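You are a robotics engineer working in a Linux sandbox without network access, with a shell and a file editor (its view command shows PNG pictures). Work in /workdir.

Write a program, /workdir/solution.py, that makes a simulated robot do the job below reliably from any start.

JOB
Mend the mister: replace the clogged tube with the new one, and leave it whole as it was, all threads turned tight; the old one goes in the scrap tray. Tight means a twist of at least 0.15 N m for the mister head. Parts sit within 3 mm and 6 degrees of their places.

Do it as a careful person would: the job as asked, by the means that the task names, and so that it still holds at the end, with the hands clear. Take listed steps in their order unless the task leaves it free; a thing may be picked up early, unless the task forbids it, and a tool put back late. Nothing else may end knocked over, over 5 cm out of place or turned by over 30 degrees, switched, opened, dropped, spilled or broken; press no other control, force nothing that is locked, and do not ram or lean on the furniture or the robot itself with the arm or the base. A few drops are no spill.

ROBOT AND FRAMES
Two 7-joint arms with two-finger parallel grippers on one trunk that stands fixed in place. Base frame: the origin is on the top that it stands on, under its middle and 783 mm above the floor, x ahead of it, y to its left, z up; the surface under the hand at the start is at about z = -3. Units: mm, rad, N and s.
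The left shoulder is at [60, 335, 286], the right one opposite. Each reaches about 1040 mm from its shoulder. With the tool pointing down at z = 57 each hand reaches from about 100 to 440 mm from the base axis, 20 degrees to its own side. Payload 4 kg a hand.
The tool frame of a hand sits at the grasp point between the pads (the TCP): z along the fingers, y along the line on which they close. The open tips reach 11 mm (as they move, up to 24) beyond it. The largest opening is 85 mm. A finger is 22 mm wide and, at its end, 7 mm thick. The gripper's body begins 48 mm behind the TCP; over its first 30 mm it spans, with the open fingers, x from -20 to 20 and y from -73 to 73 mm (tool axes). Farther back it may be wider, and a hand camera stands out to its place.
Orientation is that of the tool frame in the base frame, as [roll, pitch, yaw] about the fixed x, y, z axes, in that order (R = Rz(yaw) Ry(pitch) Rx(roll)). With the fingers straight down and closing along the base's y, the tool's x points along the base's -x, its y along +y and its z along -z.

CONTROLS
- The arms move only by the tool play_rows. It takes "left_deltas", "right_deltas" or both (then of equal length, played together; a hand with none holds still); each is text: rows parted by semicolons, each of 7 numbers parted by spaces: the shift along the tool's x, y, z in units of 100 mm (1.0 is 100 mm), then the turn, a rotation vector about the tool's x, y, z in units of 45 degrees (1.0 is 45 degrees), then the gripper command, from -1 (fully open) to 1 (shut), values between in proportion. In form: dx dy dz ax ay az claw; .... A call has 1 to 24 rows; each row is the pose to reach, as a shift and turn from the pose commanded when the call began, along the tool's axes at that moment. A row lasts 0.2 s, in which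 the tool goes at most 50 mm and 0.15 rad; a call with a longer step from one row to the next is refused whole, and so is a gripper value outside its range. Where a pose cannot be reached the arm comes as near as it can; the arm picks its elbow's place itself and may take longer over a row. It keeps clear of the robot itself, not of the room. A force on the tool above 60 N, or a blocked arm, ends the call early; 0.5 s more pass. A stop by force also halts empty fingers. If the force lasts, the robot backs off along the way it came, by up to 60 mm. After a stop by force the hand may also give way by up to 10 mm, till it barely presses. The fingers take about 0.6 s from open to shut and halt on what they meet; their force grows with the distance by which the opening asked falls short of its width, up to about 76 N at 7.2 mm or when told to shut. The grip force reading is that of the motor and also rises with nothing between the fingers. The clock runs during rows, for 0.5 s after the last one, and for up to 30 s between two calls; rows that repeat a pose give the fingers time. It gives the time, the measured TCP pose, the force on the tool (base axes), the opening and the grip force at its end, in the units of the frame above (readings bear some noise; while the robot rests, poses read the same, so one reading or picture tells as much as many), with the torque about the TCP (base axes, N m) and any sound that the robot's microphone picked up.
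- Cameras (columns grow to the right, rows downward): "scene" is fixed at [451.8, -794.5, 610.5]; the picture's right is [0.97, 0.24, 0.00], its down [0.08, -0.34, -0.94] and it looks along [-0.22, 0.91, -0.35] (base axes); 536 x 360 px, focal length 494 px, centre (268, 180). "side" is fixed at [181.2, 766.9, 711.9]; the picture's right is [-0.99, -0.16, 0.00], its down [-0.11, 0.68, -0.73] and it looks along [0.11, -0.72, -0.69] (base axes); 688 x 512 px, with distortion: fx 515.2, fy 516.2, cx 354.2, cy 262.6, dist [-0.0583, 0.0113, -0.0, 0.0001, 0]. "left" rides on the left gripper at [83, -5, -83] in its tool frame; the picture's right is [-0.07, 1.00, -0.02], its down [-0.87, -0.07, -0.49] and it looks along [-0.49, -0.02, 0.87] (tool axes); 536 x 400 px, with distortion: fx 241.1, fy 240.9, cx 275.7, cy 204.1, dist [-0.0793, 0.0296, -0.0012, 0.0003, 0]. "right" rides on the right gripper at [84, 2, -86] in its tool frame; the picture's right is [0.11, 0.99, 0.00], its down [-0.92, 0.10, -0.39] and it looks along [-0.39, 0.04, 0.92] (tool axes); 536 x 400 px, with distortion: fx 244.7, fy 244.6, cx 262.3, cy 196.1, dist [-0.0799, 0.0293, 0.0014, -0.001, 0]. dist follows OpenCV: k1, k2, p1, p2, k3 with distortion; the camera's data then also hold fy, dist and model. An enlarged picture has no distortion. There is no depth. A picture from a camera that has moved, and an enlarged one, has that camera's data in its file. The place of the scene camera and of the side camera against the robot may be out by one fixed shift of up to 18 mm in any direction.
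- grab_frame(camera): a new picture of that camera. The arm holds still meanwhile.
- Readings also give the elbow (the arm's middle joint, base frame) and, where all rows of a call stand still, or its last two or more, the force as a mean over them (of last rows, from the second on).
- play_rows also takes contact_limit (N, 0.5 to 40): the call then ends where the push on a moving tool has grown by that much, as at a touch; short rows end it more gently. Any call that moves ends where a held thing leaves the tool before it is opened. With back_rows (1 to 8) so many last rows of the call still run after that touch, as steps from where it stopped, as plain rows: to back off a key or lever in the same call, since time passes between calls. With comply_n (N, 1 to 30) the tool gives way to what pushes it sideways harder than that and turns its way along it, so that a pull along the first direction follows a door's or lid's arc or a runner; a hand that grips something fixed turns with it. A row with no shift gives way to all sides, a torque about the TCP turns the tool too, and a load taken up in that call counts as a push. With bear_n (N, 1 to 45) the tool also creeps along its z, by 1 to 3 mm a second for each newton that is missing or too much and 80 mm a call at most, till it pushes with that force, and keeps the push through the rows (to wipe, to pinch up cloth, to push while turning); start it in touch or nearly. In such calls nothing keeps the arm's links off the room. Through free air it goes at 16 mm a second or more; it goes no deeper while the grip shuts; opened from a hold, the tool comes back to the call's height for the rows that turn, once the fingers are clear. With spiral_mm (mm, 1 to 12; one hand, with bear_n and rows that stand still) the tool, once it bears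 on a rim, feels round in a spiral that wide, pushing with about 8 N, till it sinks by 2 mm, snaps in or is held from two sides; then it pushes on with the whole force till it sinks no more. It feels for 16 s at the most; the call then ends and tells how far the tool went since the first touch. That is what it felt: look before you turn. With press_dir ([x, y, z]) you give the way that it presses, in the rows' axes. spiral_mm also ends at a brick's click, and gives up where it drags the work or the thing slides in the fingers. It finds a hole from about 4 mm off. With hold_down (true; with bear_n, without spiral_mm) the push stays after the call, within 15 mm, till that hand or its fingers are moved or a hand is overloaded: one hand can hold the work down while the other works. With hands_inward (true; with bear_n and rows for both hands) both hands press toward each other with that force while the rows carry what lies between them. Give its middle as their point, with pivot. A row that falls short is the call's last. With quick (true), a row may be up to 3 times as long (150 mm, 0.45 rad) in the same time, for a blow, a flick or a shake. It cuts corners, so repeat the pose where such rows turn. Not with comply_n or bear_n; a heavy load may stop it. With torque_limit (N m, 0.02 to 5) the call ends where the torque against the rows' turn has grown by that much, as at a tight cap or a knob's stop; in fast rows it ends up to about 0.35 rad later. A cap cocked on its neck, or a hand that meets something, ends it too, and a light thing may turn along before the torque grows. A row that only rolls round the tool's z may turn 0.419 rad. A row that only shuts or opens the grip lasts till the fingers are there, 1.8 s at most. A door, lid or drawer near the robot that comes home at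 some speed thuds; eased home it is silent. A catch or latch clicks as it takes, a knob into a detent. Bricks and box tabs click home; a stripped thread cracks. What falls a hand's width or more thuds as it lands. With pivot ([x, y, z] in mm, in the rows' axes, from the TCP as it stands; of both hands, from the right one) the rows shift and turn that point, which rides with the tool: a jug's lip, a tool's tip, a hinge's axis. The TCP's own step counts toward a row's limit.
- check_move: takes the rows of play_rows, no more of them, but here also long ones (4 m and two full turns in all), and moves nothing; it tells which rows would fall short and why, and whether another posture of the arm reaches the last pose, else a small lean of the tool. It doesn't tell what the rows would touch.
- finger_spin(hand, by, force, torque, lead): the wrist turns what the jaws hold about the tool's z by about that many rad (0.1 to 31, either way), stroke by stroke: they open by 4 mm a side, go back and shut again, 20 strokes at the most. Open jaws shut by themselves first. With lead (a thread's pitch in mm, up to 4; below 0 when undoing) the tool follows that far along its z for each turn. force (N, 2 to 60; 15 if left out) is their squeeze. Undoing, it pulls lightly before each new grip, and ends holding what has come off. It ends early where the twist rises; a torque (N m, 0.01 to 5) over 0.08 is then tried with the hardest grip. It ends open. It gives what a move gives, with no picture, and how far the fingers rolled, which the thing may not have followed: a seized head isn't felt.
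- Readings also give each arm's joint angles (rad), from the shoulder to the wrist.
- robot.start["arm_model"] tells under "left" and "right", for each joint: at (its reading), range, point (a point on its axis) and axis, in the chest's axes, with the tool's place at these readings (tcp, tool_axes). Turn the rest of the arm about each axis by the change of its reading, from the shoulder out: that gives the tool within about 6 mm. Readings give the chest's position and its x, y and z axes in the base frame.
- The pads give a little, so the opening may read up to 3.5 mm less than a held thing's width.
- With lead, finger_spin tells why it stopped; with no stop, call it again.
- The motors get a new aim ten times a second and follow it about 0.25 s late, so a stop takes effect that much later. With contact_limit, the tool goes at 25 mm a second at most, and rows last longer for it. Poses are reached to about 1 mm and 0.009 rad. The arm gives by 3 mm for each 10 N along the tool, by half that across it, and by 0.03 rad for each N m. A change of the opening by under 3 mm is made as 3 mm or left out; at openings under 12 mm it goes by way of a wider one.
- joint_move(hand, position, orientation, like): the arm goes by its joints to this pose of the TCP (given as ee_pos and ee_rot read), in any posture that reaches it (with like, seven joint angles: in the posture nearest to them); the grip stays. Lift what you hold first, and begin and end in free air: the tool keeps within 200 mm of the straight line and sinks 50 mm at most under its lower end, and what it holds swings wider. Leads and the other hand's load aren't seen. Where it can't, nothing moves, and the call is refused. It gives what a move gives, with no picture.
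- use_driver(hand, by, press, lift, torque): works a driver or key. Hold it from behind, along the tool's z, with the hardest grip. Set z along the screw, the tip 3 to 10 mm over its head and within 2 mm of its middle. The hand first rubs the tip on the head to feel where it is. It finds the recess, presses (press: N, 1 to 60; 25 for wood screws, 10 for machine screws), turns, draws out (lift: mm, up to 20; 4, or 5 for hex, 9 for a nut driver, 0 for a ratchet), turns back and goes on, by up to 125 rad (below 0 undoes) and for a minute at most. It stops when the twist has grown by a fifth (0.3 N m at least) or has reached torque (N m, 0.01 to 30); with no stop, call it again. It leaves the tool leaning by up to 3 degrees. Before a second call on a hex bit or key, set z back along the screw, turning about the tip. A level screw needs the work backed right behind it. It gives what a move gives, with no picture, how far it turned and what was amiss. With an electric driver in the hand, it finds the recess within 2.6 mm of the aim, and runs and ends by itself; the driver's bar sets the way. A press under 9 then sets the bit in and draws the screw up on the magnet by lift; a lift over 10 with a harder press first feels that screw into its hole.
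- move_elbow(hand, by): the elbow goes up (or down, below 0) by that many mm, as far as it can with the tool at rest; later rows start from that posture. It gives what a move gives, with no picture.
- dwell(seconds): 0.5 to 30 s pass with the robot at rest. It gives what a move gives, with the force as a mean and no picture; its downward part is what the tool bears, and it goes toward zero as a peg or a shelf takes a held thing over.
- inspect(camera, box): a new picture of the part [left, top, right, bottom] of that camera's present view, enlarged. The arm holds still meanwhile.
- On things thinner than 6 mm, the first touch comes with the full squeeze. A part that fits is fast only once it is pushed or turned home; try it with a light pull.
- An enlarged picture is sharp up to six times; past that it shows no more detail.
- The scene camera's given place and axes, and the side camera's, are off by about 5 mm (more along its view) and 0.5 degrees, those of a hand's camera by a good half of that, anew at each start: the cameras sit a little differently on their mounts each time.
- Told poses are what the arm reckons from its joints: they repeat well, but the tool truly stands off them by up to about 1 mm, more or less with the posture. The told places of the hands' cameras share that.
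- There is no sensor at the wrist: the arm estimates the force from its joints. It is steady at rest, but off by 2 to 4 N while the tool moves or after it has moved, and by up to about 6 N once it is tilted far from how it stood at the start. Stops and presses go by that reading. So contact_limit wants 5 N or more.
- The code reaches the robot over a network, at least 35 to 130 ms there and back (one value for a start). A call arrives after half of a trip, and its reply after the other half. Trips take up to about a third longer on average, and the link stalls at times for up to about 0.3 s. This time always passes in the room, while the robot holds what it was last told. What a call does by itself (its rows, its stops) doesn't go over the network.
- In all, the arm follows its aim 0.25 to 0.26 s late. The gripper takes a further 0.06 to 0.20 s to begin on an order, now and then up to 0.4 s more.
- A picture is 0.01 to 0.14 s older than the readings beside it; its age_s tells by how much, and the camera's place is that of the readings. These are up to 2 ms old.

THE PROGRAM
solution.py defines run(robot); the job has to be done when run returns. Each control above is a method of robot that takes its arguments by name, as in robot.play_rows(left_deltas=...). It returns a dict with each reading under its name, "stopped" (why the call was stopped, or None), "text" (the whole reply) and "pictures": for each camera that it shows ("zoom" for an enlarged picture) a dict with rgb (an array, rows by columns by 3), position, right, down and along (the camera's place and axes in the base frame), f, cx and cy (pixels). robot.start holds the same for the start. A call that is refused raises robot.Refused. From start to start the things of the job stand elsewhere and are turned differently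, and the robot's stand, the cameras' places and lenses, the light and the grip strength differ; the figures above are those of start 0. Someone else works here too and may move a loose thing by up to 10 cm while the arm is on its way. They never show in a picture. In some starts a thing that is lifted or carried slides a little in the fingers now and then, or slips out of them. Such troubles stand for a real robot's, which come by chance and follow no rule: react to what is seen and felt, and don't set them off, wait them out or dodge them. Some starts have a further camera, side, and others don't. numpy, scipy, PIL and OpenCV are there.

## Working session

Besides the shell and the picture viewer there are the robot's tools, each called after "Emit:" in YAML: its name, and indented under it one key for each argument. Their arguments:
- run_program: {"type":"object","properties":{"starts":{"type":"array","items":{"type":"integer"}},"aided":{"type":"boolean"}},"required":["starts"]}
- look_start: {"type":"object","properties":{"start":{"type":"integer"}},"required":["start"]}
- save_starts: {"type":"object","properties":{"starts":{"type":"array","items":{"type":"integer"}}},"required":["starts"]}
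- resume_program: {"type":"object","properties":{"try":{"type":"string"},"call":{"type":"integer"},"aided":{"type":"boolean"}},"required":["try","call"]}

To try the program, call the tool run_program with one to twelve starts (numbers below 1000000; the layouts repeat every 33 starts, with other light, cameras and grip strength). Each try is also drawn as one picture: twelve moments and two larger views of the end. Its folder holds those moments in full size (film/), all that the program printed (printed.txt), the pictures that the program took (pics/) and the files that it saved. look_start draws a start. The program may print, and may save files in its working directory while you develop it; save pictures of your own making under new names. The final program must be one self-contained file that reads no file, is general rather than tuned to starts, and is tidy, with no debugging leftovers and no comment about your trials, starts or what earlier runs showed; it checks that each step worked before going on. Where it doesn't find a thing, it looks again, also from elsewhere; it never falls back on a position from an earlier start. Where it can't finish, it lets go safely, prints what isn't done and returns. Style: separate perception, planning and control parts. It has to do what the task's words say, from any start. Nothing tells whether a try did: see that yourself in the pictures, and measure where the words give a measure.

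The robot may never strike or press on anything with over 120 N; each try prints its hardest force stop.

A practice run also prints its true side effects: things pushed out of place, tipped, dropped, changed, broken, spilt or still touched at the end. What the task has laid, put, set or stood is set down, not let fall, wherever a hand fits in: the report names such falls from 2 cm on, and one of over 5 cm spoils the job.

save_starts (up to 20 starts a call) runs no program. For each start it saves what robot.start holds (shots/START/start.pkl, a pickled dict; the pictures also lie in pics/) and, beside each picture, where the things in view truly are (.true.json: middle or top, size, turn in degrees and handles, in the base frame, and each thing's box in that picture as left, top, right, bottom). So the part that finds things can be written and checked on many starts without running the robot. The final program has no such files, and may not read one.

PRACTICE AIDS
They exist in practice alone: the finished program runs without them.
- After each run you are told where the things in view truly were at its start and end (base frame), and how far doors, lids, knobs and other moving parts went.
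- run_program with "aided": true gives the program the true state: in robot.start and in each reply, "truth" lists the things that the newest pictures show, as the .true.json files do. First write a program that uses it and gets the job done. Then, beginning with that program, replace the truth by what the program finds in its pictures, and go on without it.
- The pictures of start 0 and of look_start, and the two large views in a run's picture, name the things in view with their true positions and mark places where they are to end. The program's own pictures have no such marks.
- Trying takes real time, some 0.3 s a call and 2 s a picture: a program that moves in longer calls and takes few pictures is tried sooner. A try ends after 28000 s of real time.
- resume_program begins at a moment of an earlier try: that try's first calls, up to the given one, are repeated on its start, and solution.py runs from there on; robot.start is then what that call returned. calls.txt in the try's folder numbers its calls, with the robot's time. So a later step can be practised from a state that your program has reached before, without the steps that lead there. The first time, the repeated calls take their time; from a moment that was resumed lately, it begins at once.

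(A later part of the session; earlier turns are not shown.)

Emit:
run_program:
  starts: [5038,5039,5040,5041,5042,5043,5044,5045,5046,5047,5048]

```text
start 5038: the program ran to its end; ended at 420 s after 206 calls; force stops 0; side effects: none; picture: runs/042_start5038/film.png
truly, at the start (base frame, mm): mister bottle middle [204.0, 414.0, 57.0], turned -179.0 degrees; new tube middle [223.0, 558.0, 68.0], turned 26.0 degrees; mister head middle [199.0, 401.0, 135.0], turned 71.0 degrees; scrap top [113.0, 582.0, 1.0], turned -83.0 degrees; cream shawl middle [558.0, 5.0, 82.0], its own corners [[420.0, 145.0, 79.0], [452.0, -162.0, 80.0], [457.0, -159.0, 86.0], [425.0, 144.0, 85.0]], 28% lying open; maroon wrap middle [538.0, -15.0, 62.0], its own corners [[405.0, 144.0, 57.0], [446.0, -214.0, 58.0], [450.0, -207.0, 63.0], [410.0, 142.0, 63.0]], 29% lying open; green scarf middle [532.0, -13.0, 49.0], its own corners [[399.0, 144.0, 46.0], [438.0, -199.0, 47.0], [443.0, -196.0, 49.0], [405.0, 143.0, 48.0]], 28% lying open; white napkin middle [474.0, 498.0, -3.0], its own corners [[264.0, 651.0, -3.0], [323.0, 309.0, -3.0], [663.0, 354.0, -2.0], [605.0, 697.0, -3.0]], 100% lying open; striped towel middle [552.0, -12.0, 35.0], its own corners [[404.0, 150.0, 31.0], [444.0, -202.0, 32.0], [449.0, -202.0, 37.0], [410.0, 148.0, 36.0]], 27% lying open; tube holder middle [223.0, 558.0, 37.0], turned -44.0 degrees; iron rest middle [245.0, 156.0, 9.0], turned -84.0 degrees; navy towel middle [562.0, -1.0, 10.0], its own corners [[418.0, 158.0, 7.0], [458.0, -184.0, 7.0], [463.0, -184.0, 13.0], [424.0, 157.0, 14.0]], 28% lying open
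truly, at the end (base frame, mm): mister bottle middle [204.0, 415.0, 57.0], turned 178.0 degrees; new tube middle [204.0, 414.0, 71.0], turned -71.0 degrees; mister head middle [213.0, 425.0, 133.0], turned -129.0 degrees; clogged tube middle [123.0, 574.0, 10.0], turned 3.0 degrees; scrap top [113.0, 582.0, 1.0], turned -83.0 degrees; iron rest middle [245.0, 156.0, 9.0], turned -84.0 degrees; tube holder middle [223.0, 558.0, 37.0], turned -44.0 degrees; scrap tray middle [113.0, 582.0, 12.0], turned -83.0 degrees; white napkin middle [474.0, 498.0, -3.0], its own corners [[264.0, 651.0, -3.0], [323.0, 309.0, -3.0], [663.0, 354.0, -2.0], [605.0, 697.0, -3.0]], 100% lying open
The mister head came tight at 0.72 N m.
Done: the new tube is in, the head is tight and the clogged tube lies in the scrap tray.

start 5039: the program ran to its end; ended at 560 s after 264 calls; force stops 0; side effects: none; picture: runs/042_start5039/film.png
truly, at the start (base frame, mm): mister bottle middle [246.0, 37.0, 64.0], turned -169.0 degrees; new tube middle [309.0, 211.0, 76.0], turned 160.0 degrees; mister head middle [231.0, 36.0, 149.0], turned 1.0 degrees; scrap top [207.0, 279.0, 2.0], turned -76.0 degrees; iron rest middle [266.0, -151.0, 11.0], turned -89.0 degrees; tube holder middle [309.0, 211.0, 42.0], turned -93.0 degrees; white napkin middle [526.0, 167.0, -2.0], its own corners [[332.0, 340.0, -2.0], [357.0, -6.0, -2.0], [701.0, 6.0, -1.0], [676.0, 353.0, -1.0]], 100% lying open; lid middle [621.0, 611.0, 382.0], turned -69.0 degrees; lint roller middle [425.0, 662.0, 143.0], turned -108.0 degrees; cream shawl middle [563.0, -331.0, 83.0], its own corners [[438.0, -178.0, 80.0], [441.0, -487.0, 81.0], [446.0, -485.0, 87.0], [443.0, -180.0, 86.0]],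 28% lying open; peg basket middle [497.0, 698.0, 584.0], turned -89.0 degrees; scrap tray middle [207.0, 279.0, 13.0], turned -76.0 degrees; maroon wrap middle [540.0, -349.0, 63.0], its own corners [[424.0, -178.0, 58.0], [429.0, -539.0, 59.0], [434.0, -532.0, 64.0], [429.0, -180.0, 64.0]], 29% lying open; green scarf middle [535.0, -347.0, 50.0], its own corners [[418.0, -178.0, 47.0], [423.0, -523.0, 48.0], [428.0, -521.0, 50.0], [423.0, -179.0, 49.0]], 28% lying open
truly, at the end (base frame, mm): mister bottle middle [245.0, 36.0, 64.0], turned -167.0 degrees; new tube middle [245.0, 36.0, 80.0], turned 148.0 degrees; mister head middle [236.0, 25.0, 148.0], turned 49.0 degrees; clogged tube middle [217.0, 293.0, 12.0], turned -163.0 degrees; scrap top [207.0, 279.0, 2.0], turned -76.0 degrees; iron rest middle [266.0, -151.0, 11.0], turned -89.0 degrees; tube holder middle [309.0, 211.0, 42.0], turned -93.0 degrees; scrap tray middle [207.0, 279.0, 13.0], turned -76.0 degrees; white napkin middle [526.0, 167.0, -2.0], its own corners [[332.0, 340.0, -2.0], [358.0, -6.0, -2.0], [701.0, 6.0, -1.0], [676.0, 353.0, -1.0]], 100% lying open; green scarf middle [535.0, -347.0, 50.0], its own corners [[418.0, -178.0, 47.0], [423.0, -523.0, 48.0], [428.0, -521.0, 50.0], [423.0, -179.0, 49.0]], 28% lying open; maroon wrap middle [540.0, -349.0, 63.0], its own corners [[424.0, -178.0, 58.0], [429.0, -539.0, 59.0], [434.0, -532.0, 64.0], [429.0, -180.0, 64.0]], 29% lying open; cream shawl middle [563.0, -331.0, 83.0], its own corners [[438.0, -178.0, 80.0], [441.0, -487.0, 81.0], [446.0, -485.0, 87.0], [443.0, -180.0, 86.0]], 28% lying open; striped towel middle [554.0, -348.0, 36.0], its own corners [[423.0, -172.0, 32.0], [429.0, -526.0, 33.0], [434.0, -527.0, 38.0], [428.0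, -174.0, 37.0]], 27% lying open; navy towel middle [566.0, -337.0, 11.0], its own corners [[438.0, -165.0, 8.0], [444.0, -510.0, 8.0], [450.0, -510.0, 15.0], [443.0, -167.0, 15.0]], 28% lying open
The mister head came tight at 0.99 N m.
Done: the new tube is in, the head is tight and the clogged tube lies in the scrap tray.

start 5040: the program ran to its end; ended at 419 s after 213 calls; force stops 0; side effects: none; picture: runs/042_start5040/film.png
truly, at the start (base frame, mm): mister bottle middle [269.0, 129.0, 67.0], turned -178.0 degrees; new tube middle [272.0, 330.0, 79.0], turned -25.0 degrees; mister head middle [279.0, 140.0, 153.0], turned -134.0 degrees; scrap top [182.0, 330.0, 4.0], turned -103.0 degrees; iron rest middle [245.0, -112.0, 12.0], turned -95.0 degrees; tube holder middle [272.0, 330.0, 45.0], turned -116.0 degrees; white napkin middle [515.0, 197.0, 0.0], its own corners [[330.0, 380.0, 0.0], [337.0, 33.0, 0.0], [681.0, 27.0, 1.0], [674.0, 374.0, 1.0]], 100% lying open; cream shawl middle [525.0, -303.0, 85.0], its own corners [[409.0, -144.0, 82.0], [396.0, -452.0, 83.0], [401.0, -451.0, 89.0], [414.0, -146.0, 88.0]], 28% lying open; maroon wrap middle [502.0, -320.0, 65.0], its own corners [[395.0, -143.0, 61.0], [381.0, -503.0, 61.0], [387.0, -497.0, 66.0], [399.0, -145.0, 66.0]], 29% lying open; green scarf middle [497.0, -317.0, 52.0], its own corners [[389.0, -142.0, 49.0], [376.0, -487.0, 50.0], [381.0, -485.0, 52.0], [394.0, -144.0, 51.0]], 28% lying open; scrap tray middle [182.0, 330.0, 15.0], turned -103.0 degrees; striped towel middle [516.0, -319.0, 38.0], its own corners [[394.0, -137.0, 34.0], [381.0, -491.0, 35.0], [386.0, -492.0, 40.0], [399.0, -139.0, 40.0]], 27% lying open
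truly, at the end (base frame, mm): mister bottle middle [268.0, 130.0, 67.0], turned -179.0 degrees; new tube middle [268.0, 130.0, 84.0], turned -73.0 degrees; mister head middle [267.0, 144.0, 153.0], turned -84.0 degrees; clogged tube middle [187.0, 337.0, 14.0], turned 170.0 degrees; scrap top [182.0, 330.0, 4.0], turned -103.0 degrees; iron rest middle [245.0, -112.0, 12.0], turned -95.0 degrees; tube holder middle [272.0, 330.0, 45.0], turned -116.0 degrees; white napkin middle [515.0, 197.0, 0.0], its own corners [[330.0, 380.0, 0.0], [337.0, 33.0, 0.0], [681.0, 27.0, 1.0], [674.0, 374.0, 1.0]], 100% lying open; scrap tray middle [182.0, 330.0, 15.0], turned -103.0 degrees; green scarf middle [497.0, -317.0, 52.0], its own corners [[389.0, -142.0, 49.0], [376.0, -487.0, 50.0], [381.0, -485.0, 52.0], [394.0, -144.0, 51.0]], 28% lying open; cream shawl middle [525.0, -303.0, 85.0], its own corners [[409.0, -144.0, 82.0], [396.0, -452.0, 83.0], [401.0, -451.0, 89.0], [414.0, -146.0, 88.0]], 28% lying open; maroon wrap middle [502.0, -320.0, 65.0], its own corners [[395.0, -143.0, 61.0], [381.0, -503.0, 61.0], [387.0, -497.0, 66.0], [399.0, -145.0, 66.0]], 29% lying open
The mister head came tight at 1.05 N m.
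Done: the new tube is in, the head is tight and the clogged tube lies in the scrap tray.

start 5041: the program ran to its end; ended at 469 s after 218 calls; force stops 0; side effects: none; picture: runs/042_start5041/film.png
truly, at the start (base frame, mm): mister bottle middle [305.0, 81.0, 58.0], turned -179.0 degrees; new tube middle [332.0, 197.0, 69.0], turned -147.0 degrees; mister head middle [305.0, 94.0, 135.0], turned -92.0 degrees; scrap top [245.0, 258.0, 2.0], turned -96.0 degrees; tube holder middle [332.0, 197.0, 38.0], turned -103.0 degrees; lint roller middle [533.0, 568.0, 144.0], turned -124.0 degrees; laundry detergent middle [663.0, 489.0, 258.0], turned -55.0 degrees; white napkin middle [564.0, 98.0, -1.0], its own corners [[396.0, 298.0, -1.0], [371.0, -48.0, -1.0], [713.0, -86.0, 0.0], [738.0, 260.0, -1.0]], 100% lying open; scrap tray middle [245.0, 258.0, 14.0], turned -96.0 degrees; iron rest middle [278.0, -198.0, 11.0], turned -103.0 degrees
truly, at the end (base frame, mm): mister bottle middle [304.0, 83.0, 58.0], turned -170.0 degrees; new tube middle [304.0, 83.0, 73.0], turned -162.0 degrees; mister head middle [307.0, 96.0, 134.0], turned -106.0 degrees; clogged tube middle [242.0, 276.0, 12.0], turned 174.0 degrees; scrap top [245.0, 258.0, 2.0], turned -96.0 degrees; tube holder middle [333.0, 197.0, 38.0], turned -103.0 degrees; iron rest middle [278.0, -198.0, 11.0], turned -103.0 degrees; scrap tray middle [245.0, 258.0, 14.0], turned -96.0 degrees; white napkin middle [564.0, 98.0, -1.0], its own corners [[396.0, 298.0, -1.0], [371.0, -48.0, -1.0], [713.0, -86.0, 0.0], [738.0, 260.0, -1.0]], 100% lying open
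The mister head came tight at 0.96 N m.
Done: the new tube is in, the head is tight and the clogged tube lies in the scrap tray.

start 5042: the program ran to its end; ended at 504 s after 259 calls; force stops 0; side effects: none; picture: runs/042_start5042/film.png
truly, at the start (base frame, mm): mister bottle middle [295.0, 83.0, 62.0], turned 163.0 degrees; new tube middle [326.0, 287.0, 74.0], turned -50.0 degrees; mister head middle [309.0, 90.0, 149.0], turned -154.0 degrees; scrap top [205.0, 309.0, -2.0], turned -83.0 degrees; iron rest middle [314.0, -118.0, 7.0], turned -85.0 degrees; tube holder middle [326.0, 287.0, 40.0], turned -106.0 degrees; lint roller middle [358.0, 674.0, 138.0], turned -84.0 degrees; white napkin middle [552.0, 217.0, -5.0], its own corners [[346.0, 376.0, -5.0], [396.0, 33.0, -5.0], [737.0, 68.0, -4.0], [689.0, 412.0, -5.0]], 100% lying open; scrap tray middle [205.0, 309.0, 9.0], turned -83.0 degrees; cream shawl middle [622.0, -278.0, 79.0], its own corners [[488.0, -134.0, 77.0], [512.0, -442.0, 78.0], [517.0, -439.0, 83.0], [493.0, -135.0, 83.0]], 28% lying open
truly, at the end (base frame, mm): mister bottle middle [296.0, 83.0, 62.0], turned 164.0 degrees; new tube middle [296.0, 82.0, 79.0], turned -84.0 degrees; mister head middle [281.0, 85.0, 148.0], turned -11.0 degrees; clogged tube middle [195.0, 311.0, 9.0], turned -170.0 degrees; scrap top [205.0, 309.0, -2.0], turned -83.0 degrees; iron rest middle [314.0, -118.0, 7.0], turned -85.0 degrees; tube holder middle [326.0, 287.0, 40.0], turned -106.0 degrees; scrap tray middle [205.0, 309.0, 9.0], turned -83.0 degrees; white napkin middle [552.0, 217.0, -5.0], its own corners [[346.0, 377.0, -5.0], [396.0, 33.0, -5.0], [737.0, 68.0, -4.0], [689.0, 412.0, -5.0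]], 100% lying open; green scarf middle [596.0, -295.0, 47.0], its own corners [[467.0, -135.0, 44.0], [496.0, -479.0, 45.0], [501.0, -476.0, 47.0], [473.0, -136.0, 46.0]], 28% lying open; maroon wrap middle [601.0, -297.0, 60.0], its own corners [[473.0, -134.0, 55.0], [503.0, -494.0, 56.0], [508.0, -487.0, 61.0], [478.0, -136.0, 60.0]], 29% lying open; cream shawl middle [622.0, -278.0, 79.0], its own corners [[488.0, -134.0, 77.0], [512.0, -442.0, 78.0], [517.0, -439.0, 83.0], [493.0, -135.0, 83.0]], 28% lying open; striped towel middle [615.0, -295.0, 33.0], its own corners [[472.0, -129.0, 28.0], [502.0, -482.0, 29.0], [507.0, -482.0, 35.0], [478.0, -130.0, 34.0]], 27% lying open
The mister head came tight at 0.61 N m.
Done: the new tube is in, the head is tight and the clogged tube lies in the scrap tray.

start 5043: the program ran to its end; ended at 480 s after 234 calls; force stops 0; side effects: none; picture: runs/042_start5043/film.png
truly, at the start (base frame, mm): mister bottle middle [289.0, 43.0, 54.0], turned -176.0 degrees; new tube middle [283.0, 124.0, 64.0], turned 144.0 degrees; mister head middle [276.0, 43.0, 131.0], turned -2.0 degrees; scrap top [229.0, 279.0, -2.0], turned -107.0 degrees; iron rest middle [282.0, -171.0, 6.0], turned -95.0 degrees; tube holder middle [283.0, 124.0, 34.0], turned -55.0 degrees; lint roller middle [436.0, 700.0, 137.0], turned -102.0 degrees; laundry detergent middle [656.0, 618.0, 253.0], turned -142.0 degrees; scrap tray middle [229.0, 279.0, 8.0], turned -107.0 degrees; cream shawl middle [554.0, -346.0, 79.0], its own corners [[436.0, -188.0, 77.0], [426.0, -497.0, 77.0], [431.0, -495.0, 83.0], [441.0, -190.0, 83.0]], 28% lying open; white napkin middle [539.0, 153.0, -6.0], its own corners [[352.0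, 334.0, -5.0], [363.0, -13.0, -6.0], [706.0, -15.0, -5.0], [696.0, 332.0, -5.0]], 100% lying open; maroon wrap middle [531.0, -364.0, 59.0], its own corners [[422.0, -187.0, 55.0], [412.0, -548.0, 56.0], [417.0, -541.0, 60.0], [426.0, -190.0, 60.0]], 29% lying open; green scarf middle [526.0, -361.0, 46.0], its own corners [[416.0, -187.0, 43.0], [406.0, -532.0, 44.0], [411.0, -530.0, 46.0], [421.0, -189.0, 45.0]], 28% lying open
truly, at the end (base frame, mm): mister bottle middle [288.0, 44.0, 54.0], turned -172.0 degrees; new tube middle [289.0, 44.0, 68.0], turned 134.0 degrees; mister head middle [283.0, 31.0, 129.0], turned 68.0 degrees; clogged tube middle [246.0, 284.0, 7.0], turned 161.0 degrees; scrap top [229.0, 279.0, -2.0], turned -107.0 degrees; iron rest middle [282.0, -171.0, 6.0], turned -95.0 degrees; tube holder middle [283.0, 124.0, 34.0], turned -55.0 degrees; white napkin middle [539.0, 153.0, -6.0], its own corners [[352.0, 334.0, -5.0], [363.0, -13.0, -6.0], [706.0, -15.0, -5.0], [696.0, 332.0, -5.0]], 100% lying open; scrap tray middle [229.0, 279.0, 8.0], turned -107.0 degrees; green scarf middle [526.0, -361.0, 46.0], its own corners [[416.0, -187.0, 43.0], [406.0, -532.0, 44.0], [411.0, -530.0, 46.0], [421.0, -189.0, 45.0]], 28% lying open; maroon wrap middle [531.0, -364.0, 59.0], its own corners [[422.0, -187.0, 55.0], [412.0, -548.0, 56.0], [417.0, -541.0, 60.0], [426.0, -190.0, 60.0]], 29% lying open; cream shawl middle [554.0, -346.0, 79.0], its own corners [[436.0, -188.0, 77.0], [426.0, -497.0, 77.0], [431.0, -495.0, 83.0], [441.0, -190.0, 83.0]], 28% lying open; striped towel middle [545.0, -363.0, 32.0], its own corners [[421.0, -182.0, 28.0], [412.0, -536.0, 29.0], [417.0, -536.0, 34.0], [426.0, -184.0, 34.0]], 27% lying open; navy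 towel middle [557.0, -353.0, 8.0], its own corners [[436.0, -175.0, 4.0], [428.0, -520.0, 4.0], [433.0, -520.0, 11.0], [442.0, -177.0, 11.0]], 28% lying open
The mister head came tight at 0.72 N m.
Done: the new tube is in, the head is tight and the clogged tube lies in the scrap tray.

start 5044: the program ran to its end; ended at 433 s after 215 calls; force stops 0; side effects: none; picture: runs/042_start5044/film.png
truly, at the start (base frame, mm): mister bottle middle [323.0, 138.0, 53.0], turned -161.0 degrees; new tube middle [256.0, 344.0, 64.0], turned 83.0 degrees; mister head middle [335.0, 142.0, 129.0], turned -161.0 degrees; scrap top [181.0, 291.0, -3.0], turned -82.0 degrees; laundry detergent middle [471.0, 647.0, 253.0], turned -49.0 degrees; lint roller middle [315.0, 745.0, 137.0], turned -97.0 degrees; peg basket middle [393.0, 769.0, 580.0], turned -79.0 degrees; tube holder middle [256.0, 344.0, 33.0], turned -60.0 degrees; iron rest middle [338.0, -140.0, 7.0], turned -80.0 degrees; white napkin middle [517.0, 252.0, -6.0], its own corners [[294.0, 387.0, -6.0], [382.0, 51.0, -6.0], [718.0, 125.0, -5.0], [630.0, 461.0, -6.0]], 100% lying open
truly, at the end (base frame, mm): mister bottle middle [324.0, 139.0, 53.0], turned -165.0 degrees; new tube middle [324.0, 139.0, 68.0], turned 123.0 degrees; mister head middle [320.0, 151.0, 129.0], turned -75.0 degrees; clogged tube middle [178.0, 300.0, 7.0], turned -168.0 degrees; scrap top [181.0, 291.0, -3.0], turned -82.0 degrees; iron rest middle [338.0, -140.0, 7.0], turned -80.0 degrees; scrap tray middle [181.0, 291.0, 9.0], turned -82.0 degrees; white napkin middle [517.0, 252.0, -6.0], its own corners [[294.0, 387.0, -6.0], [382.0, 51.0, -6.0], [718.0, 125.0, -5.0], [631.0, 461.0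, -6.0]], 100% lying open; tube holder middle [256.0, 344.0, 33.0], turned -60.0 degrees; green scarf middle [619.0, -252.0, 46.0], its own corners [[473.0, -107.0, 43.0], [540.0, -446.0, 44.0], [545.0, -442.0, 46.0], [478.0, -108.0, 45.0]], 28% lying open; cream shawl middle [643.0, -231.0, 79.0], its own corners [[493.0, -104.0, 76.0], [552.0, -407.0, 77.0], [556.0, -404.0, 83.0], [498.0, -105.0, 82.0]], 28% lying open; maroon wrap middle [624.0, -254.0, 59.0], its own corners [[479.0, -106.0, 54.0], [549.0, -460.0, 55.0], [553.0, -452.0, 60.0], [484.0, -107.0, 60.0]], 29% lying open; striped towel middle [638.0, -250.0, 32.0], its own corners [[477.0, -101.0, 28.0], [547.0, -448.0, 29.0], [552.0, -447.0, 34.0], [483.0, -102.0, 33.0]], 27% lying open
The mister head came tight at 0.76 N m.
Done: the new tube is in, the head is tight and the clogged tube lies in the scrap tray.

start 5045: the program ran to its end; ended at 416 s after 209 calls; force stops 0; side effects: none; picture: runs/042_start5045/film.png
truly, at the start (base frame, mm): mister bottle middle [272.0, 80.0, 60.0], turned 175.0 degrees; new tube middle [339.0, 266.0, 71.0], turned 121.0 degrees; mister head middle [271.0, 67.0, 139.0], turned 85.0 degrees; scrap top [233.0, 270.0, 3.0], turned -98.0 degrees; tube holder middle [339.0, 266.0, 40.0], turned -84.0 degrees; iron rest middle [283.0, -147.0, 13.0], turned -92.0 degrees; white napkin middle [558.0, 158.0, 0.0], its own corners [[372.0, 341.0, 0.0], [381.0, -6.0, -1.0], [725.0, -10.0, 0.0], [716.0, 336.0, 0.0]], 100% lying open; lint roller middle [411.0, 670.0, 142.0], turned -90.0 degrees; scrap tray middle [233.0, 270.0, 13.0], turned -98.0 degrees; lid middle [691.0, 556.0, 383.0], turned -83.0 degrees
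truly, at the end (base frame, mm): mister bottle middle [271.0, 81.0, 60.0], turned 172.0 degrees; new tube middle [272.0, 82.0, 75.0], turned 77.0 degrees; mister head middle [275.0, 94.0, 137.0], turned -105.0 degrees; clogged tube middle [230.0, 276.0, 12.0], turned 176.0 degrees; scrap top [233.0, 270.0, 3.0], turned -98.0 degrees; iron rest middle [283.0, -147.0, 13.0], turned -92.0 degrees; tube holder middle [339.0, 266.0, 40.0], turned -84.0 degrees; scrap tray middle [233.0, 270.0, 13.0], turned -98.0 degrees; white napkin middle [558.0, 158.0, 0.0], its own corners [[372.0, 341.0, 0.0], [381.0, -6.0, -1.0], [725.0, -10.0, 0.0], [716.0, 336.0, 0.0]], 100% lying open
The mister head came tight at 0.66 N m.
Done: the new tube is in, the head is tight and the clogged tube lies in the scrap tray.

start 5046: the program ran to its end; ended at 454 s after 229 calls; force stops 0; side effects: none; picture: runs/042_start5046/film.png
truly, at the start (base frame, mm): mister bottle middle [293.0, 136.0, 58.0], turned -163.0 degrees; new tube middle [383.0, 268.0, 71.0], turned 116.0 degrees; mister head middle [297.0, 151.0, 145.0], turned -105.0 degrees; scrap top [295.0, 324.0, -6.0], turned -107.0 degrees; lid middle [668.0, 578.0, 375.0], turned -148.0 degrees; iron rest middle [284.0, -94.0, 4.0], turned -98.0 degrees; tube holder middle [383.0, 268.0, 36.0], turned -85.0 degrees; laundry detergent middle [668.0, 578.0, 250.0], turned -148.0 degrees; scrap tray middle [295.0, 324.0, 4.0], turned -107.0 degrees; peg basket middle [642.0, 709.0, 574.0], turned -98.0 degrees; lint roller middle [561.0, 744.0, 134.0], turned -88.0 degrees
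truly, at the end (base frame, mm): mister bottle middle [294.0, 135.0, 58.0], turned -165.0 degrees; new tube middle [294.0, 135.0, 75.0], turned 83.0 degrees; mister head middle [295.0, 150.0, 145.0], turned -94.0 degrees; clogged tube middle [289.0, 327.0, 4.0], turned -29.0 degrees; scrap top [295.0, 324.0, -6.0], turned -107.0 degrees; iron rest middle [284.0, -94.0, 4.0], turned -98.0 degrees; tube holder middle [383.0, 268.0, 36.0], turned -85.0 degrees; scrap tray middle [295.0, 324.0, 4.0], turned -107.0 degrees; white napkin middle [590.0, 180.0, -9.0], its own corners [[424.0, 381.0, -9.0], [396.0, 35.0, -9.0], [737.0, -5.0, -9.0], [765.0, 341.0, -9.0]], 100% lying open
The mister head came tight at 0.75 N m.
Done: the new tube is in, the head is tight and the clogged tube lies in the scrap tray.

start 5047: the program ran to its end; ended at 490 s after 251 calls; force stops 0; side effects: none; picture: runs/042_start5047/film.png
truly, at the start (base frame, mm): mister bottle middle [363.0, 161.0, 57.0], turned -163.0 degrees; new tube middle [356.0, 299.0, 68.0], turned 116.0 degrees; mister head middle [360.0, 175.0, 139.0], turned -78.0 degrees; scrap top [256.0, 307.0, -5.0], turned -114.0 degrees; iron rest middle [273.0, -140.0, 4.0], turned -97.0 degrees; peg basket middle [643.0, 670.0, 569.0], turned -99.0 degrees; lint roller middle [553.0, 684.0, 134.0], turned -36.0 degrees; tube holder middle [356.0, 299.0, 35.0], turned -102.0 degrees; white napkin middle [584.0, 142.0, -8.0], its own corners [[420.0, 345.0, -7.0], [389.0, -1.0, -8.0], [729.0, -45.0, -7.0], [762.0, 300.0, -7.0]], 100% lying open; lid middle [766.0, 579.0, 376.0], turned -73.0 degrees; lid middle [711.0, 745.0, 358.0], turned -103.0 degrees; scrap tray middle [256.0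, 307.0, 6.0], turned -114.0 degrees
truly, at the end (base frame, mm): mister bottle middle [364.0, 162.0, 57.0], turned -159.0 degrees; new tube middle [364.0, 161.0, 72.0], turned 99.0 degrees; mister head middle [356.0, 174.0, 139.0], turned -54.0 degrees; clogged tube middle [256.0, 309.0, 6.0], turned 171.0 degrees; scrap top [256.0, 307.0, -5.0], turned -114.0 degrees; tube holder middle [356.0, 299.0, 35.0], turned -102.0 degrees; scrap tray middle [256.0, 307.0, 6.0], turned -114.0 degrees; iron rest middle [273.0, -140.0, 4.0], turned -97.0 degrees; white napkin middle [584.0, 142.0, -8.0], its own corners [[420.0, 345.0, -7.0], [389.0, -1.0, -8.0], [729.0, -45.0, -7.0], [762.0, 300.0, -7.0]], 100% lying open
The mister head came tight at 0.85 N m.
Done: the new tube is in, the head is tight and the clogged tube lies in the scrap tray.

start 5048: the program ran to its end; ended at 405 s after 213 calls; force stops 0; side effects: none; picture: runs/042_start5048/film.png
truly, at the start (base frame, mm): mister bottle middle [242.0, 122.0, 58.0], turned 153.0 degrees; new tube middle [301.0, 283.0, 69.0], turned -85.0 degrees; mister head middle [240.0, 136.0, 141.0], turned -80.0 degrees; scrap top [206.0, 281.0, -4.0], turned -94.0 degrees; lid middle [538.0, 621.0, 377.0], turned -38.0 degrees; laundry detergent middle [538.0, 621.0, 252.0], turned -38.0 degrees; lint roller middle [345.0, 690.0, 138.0], turned -50.0 degrees; tube holder middle [300.0, 283.0, 36.0], turned -97.0 degrees; iron rest middle [283.0, -140.0, 6.0], turned -88.0 degrees; white napkin middle [535.0, 185.0, -7.0], its own corners [[336.0, 353.0, -6.0], [371.0, 8.0, -7.0], [714.0, 29.0, -6.0], [679.0, 374.0, -6.0]], 100% lying open; peg basket middle [491.0, 715.0, 570.0],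 turned -88.0 degrees; scrap tray middle [206.0, 281.0, 7.0], turned -94.0 degrees
truly, at the end (base frame, mm): mister bottle middle [243.0, 121.0, 58.0], turned 148.0 degrees; new tube middle [243.0, 120.0, 73.0], turned -129.0 degrees; mister head middle [254.0, 112.0, 140.0], turned 143.0 degrees; clogged tube middle [216.0, 285.0, 7.0], turned 163.0 degrees; scrap top [206.0, 280.0, -4.0], turned -94.0 degrees; iron rest middle [283.0, -140.0, 6.0], turned -88.0 degrees; tube holder middle [300.0, 283.0, 36.0], turned -97.0 degrees; scrap tray middle [206.0, 280.0, 7.0], turned -94.0 degrees; white napkin middle [535.0, 185.0, -6.0], its own corners [[336.0, 353.0, -6.0], [371.0, 8.0, -7.0], [714.0, 29.0, -6.0], [679.0, 374.0, -6.0]], 100% lying open
The mister head came tight at 0.70 N m.
Done: the new tube is in, the head is tight and the clogged tube lies in the scrap tray.
```

```bash
cd /workdir && cmp solution.py dev/final_042.py && echo same && cat runs/042_start*/printed.txt | sed 's/[0-9.]\+ N m/X N m/' | sort | uniq -c && python - <<'E'
import cv2,glob,numpy as np
ims=[]
for f in sorted(glob.glob('runs/042_start*/film.png')):
    im=cv2.imread(f)[600:]; im=cv2.resize(im,(800,250),interpolation=cv2.INTER_AREA)
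    cv2.putText(im,f.split('start')[1][:4],(4,20),0,.7,(255,255,255),2); ims.append(im)
ims.append(np.zeros_like(ims[0]))
cv2.imwrite('/tmp/ends.png',np.vstack([np.hstack(ims[k:k+2]) for k in range(0,12,2)]))
E
```

```text
same
     11 Done: the new tube is in, the head is tight and the clogged tube lies in the scrap tray.
     11 The mister head came tight at X N m.
```

View /tmp/ends.png

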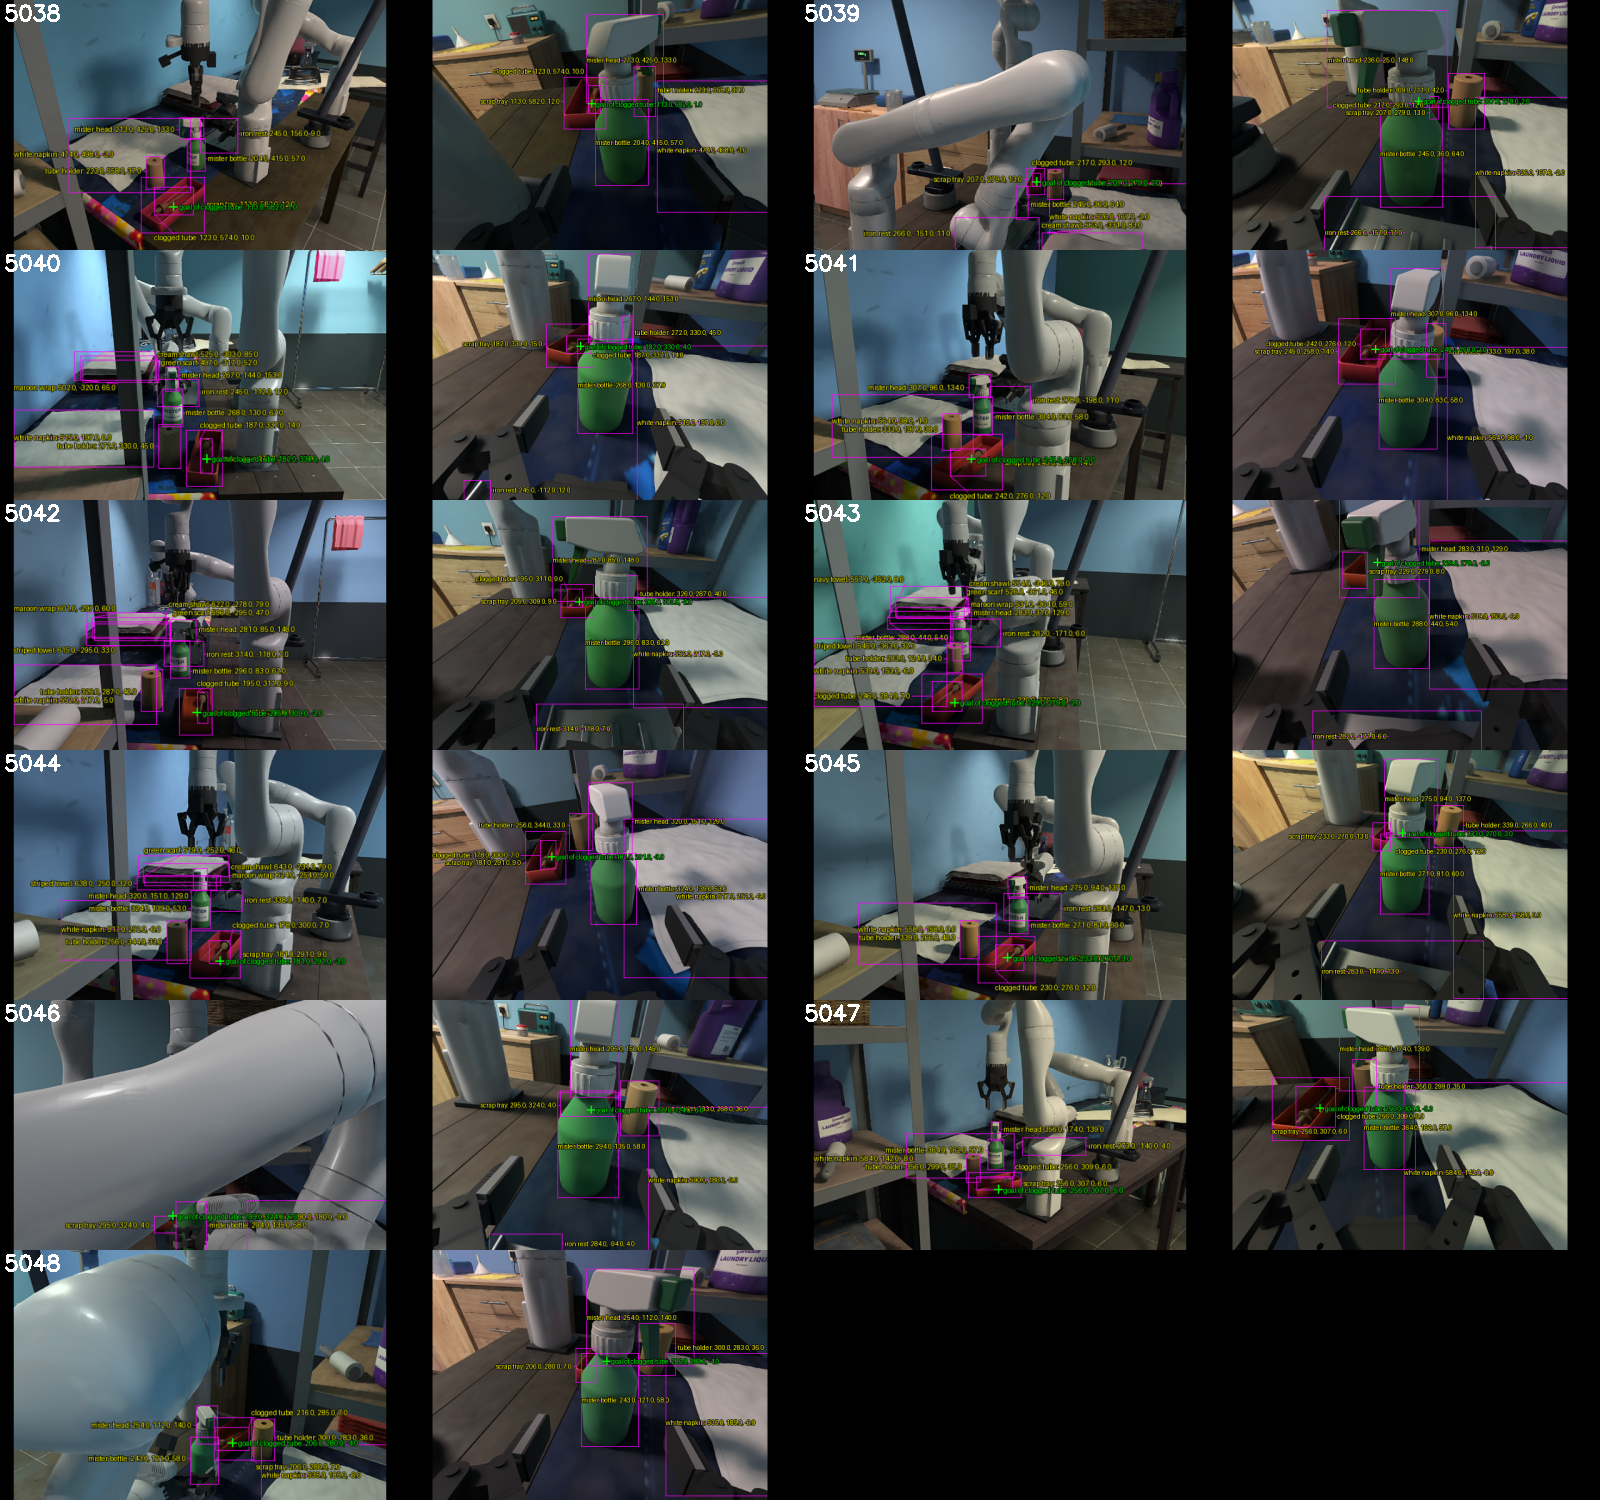

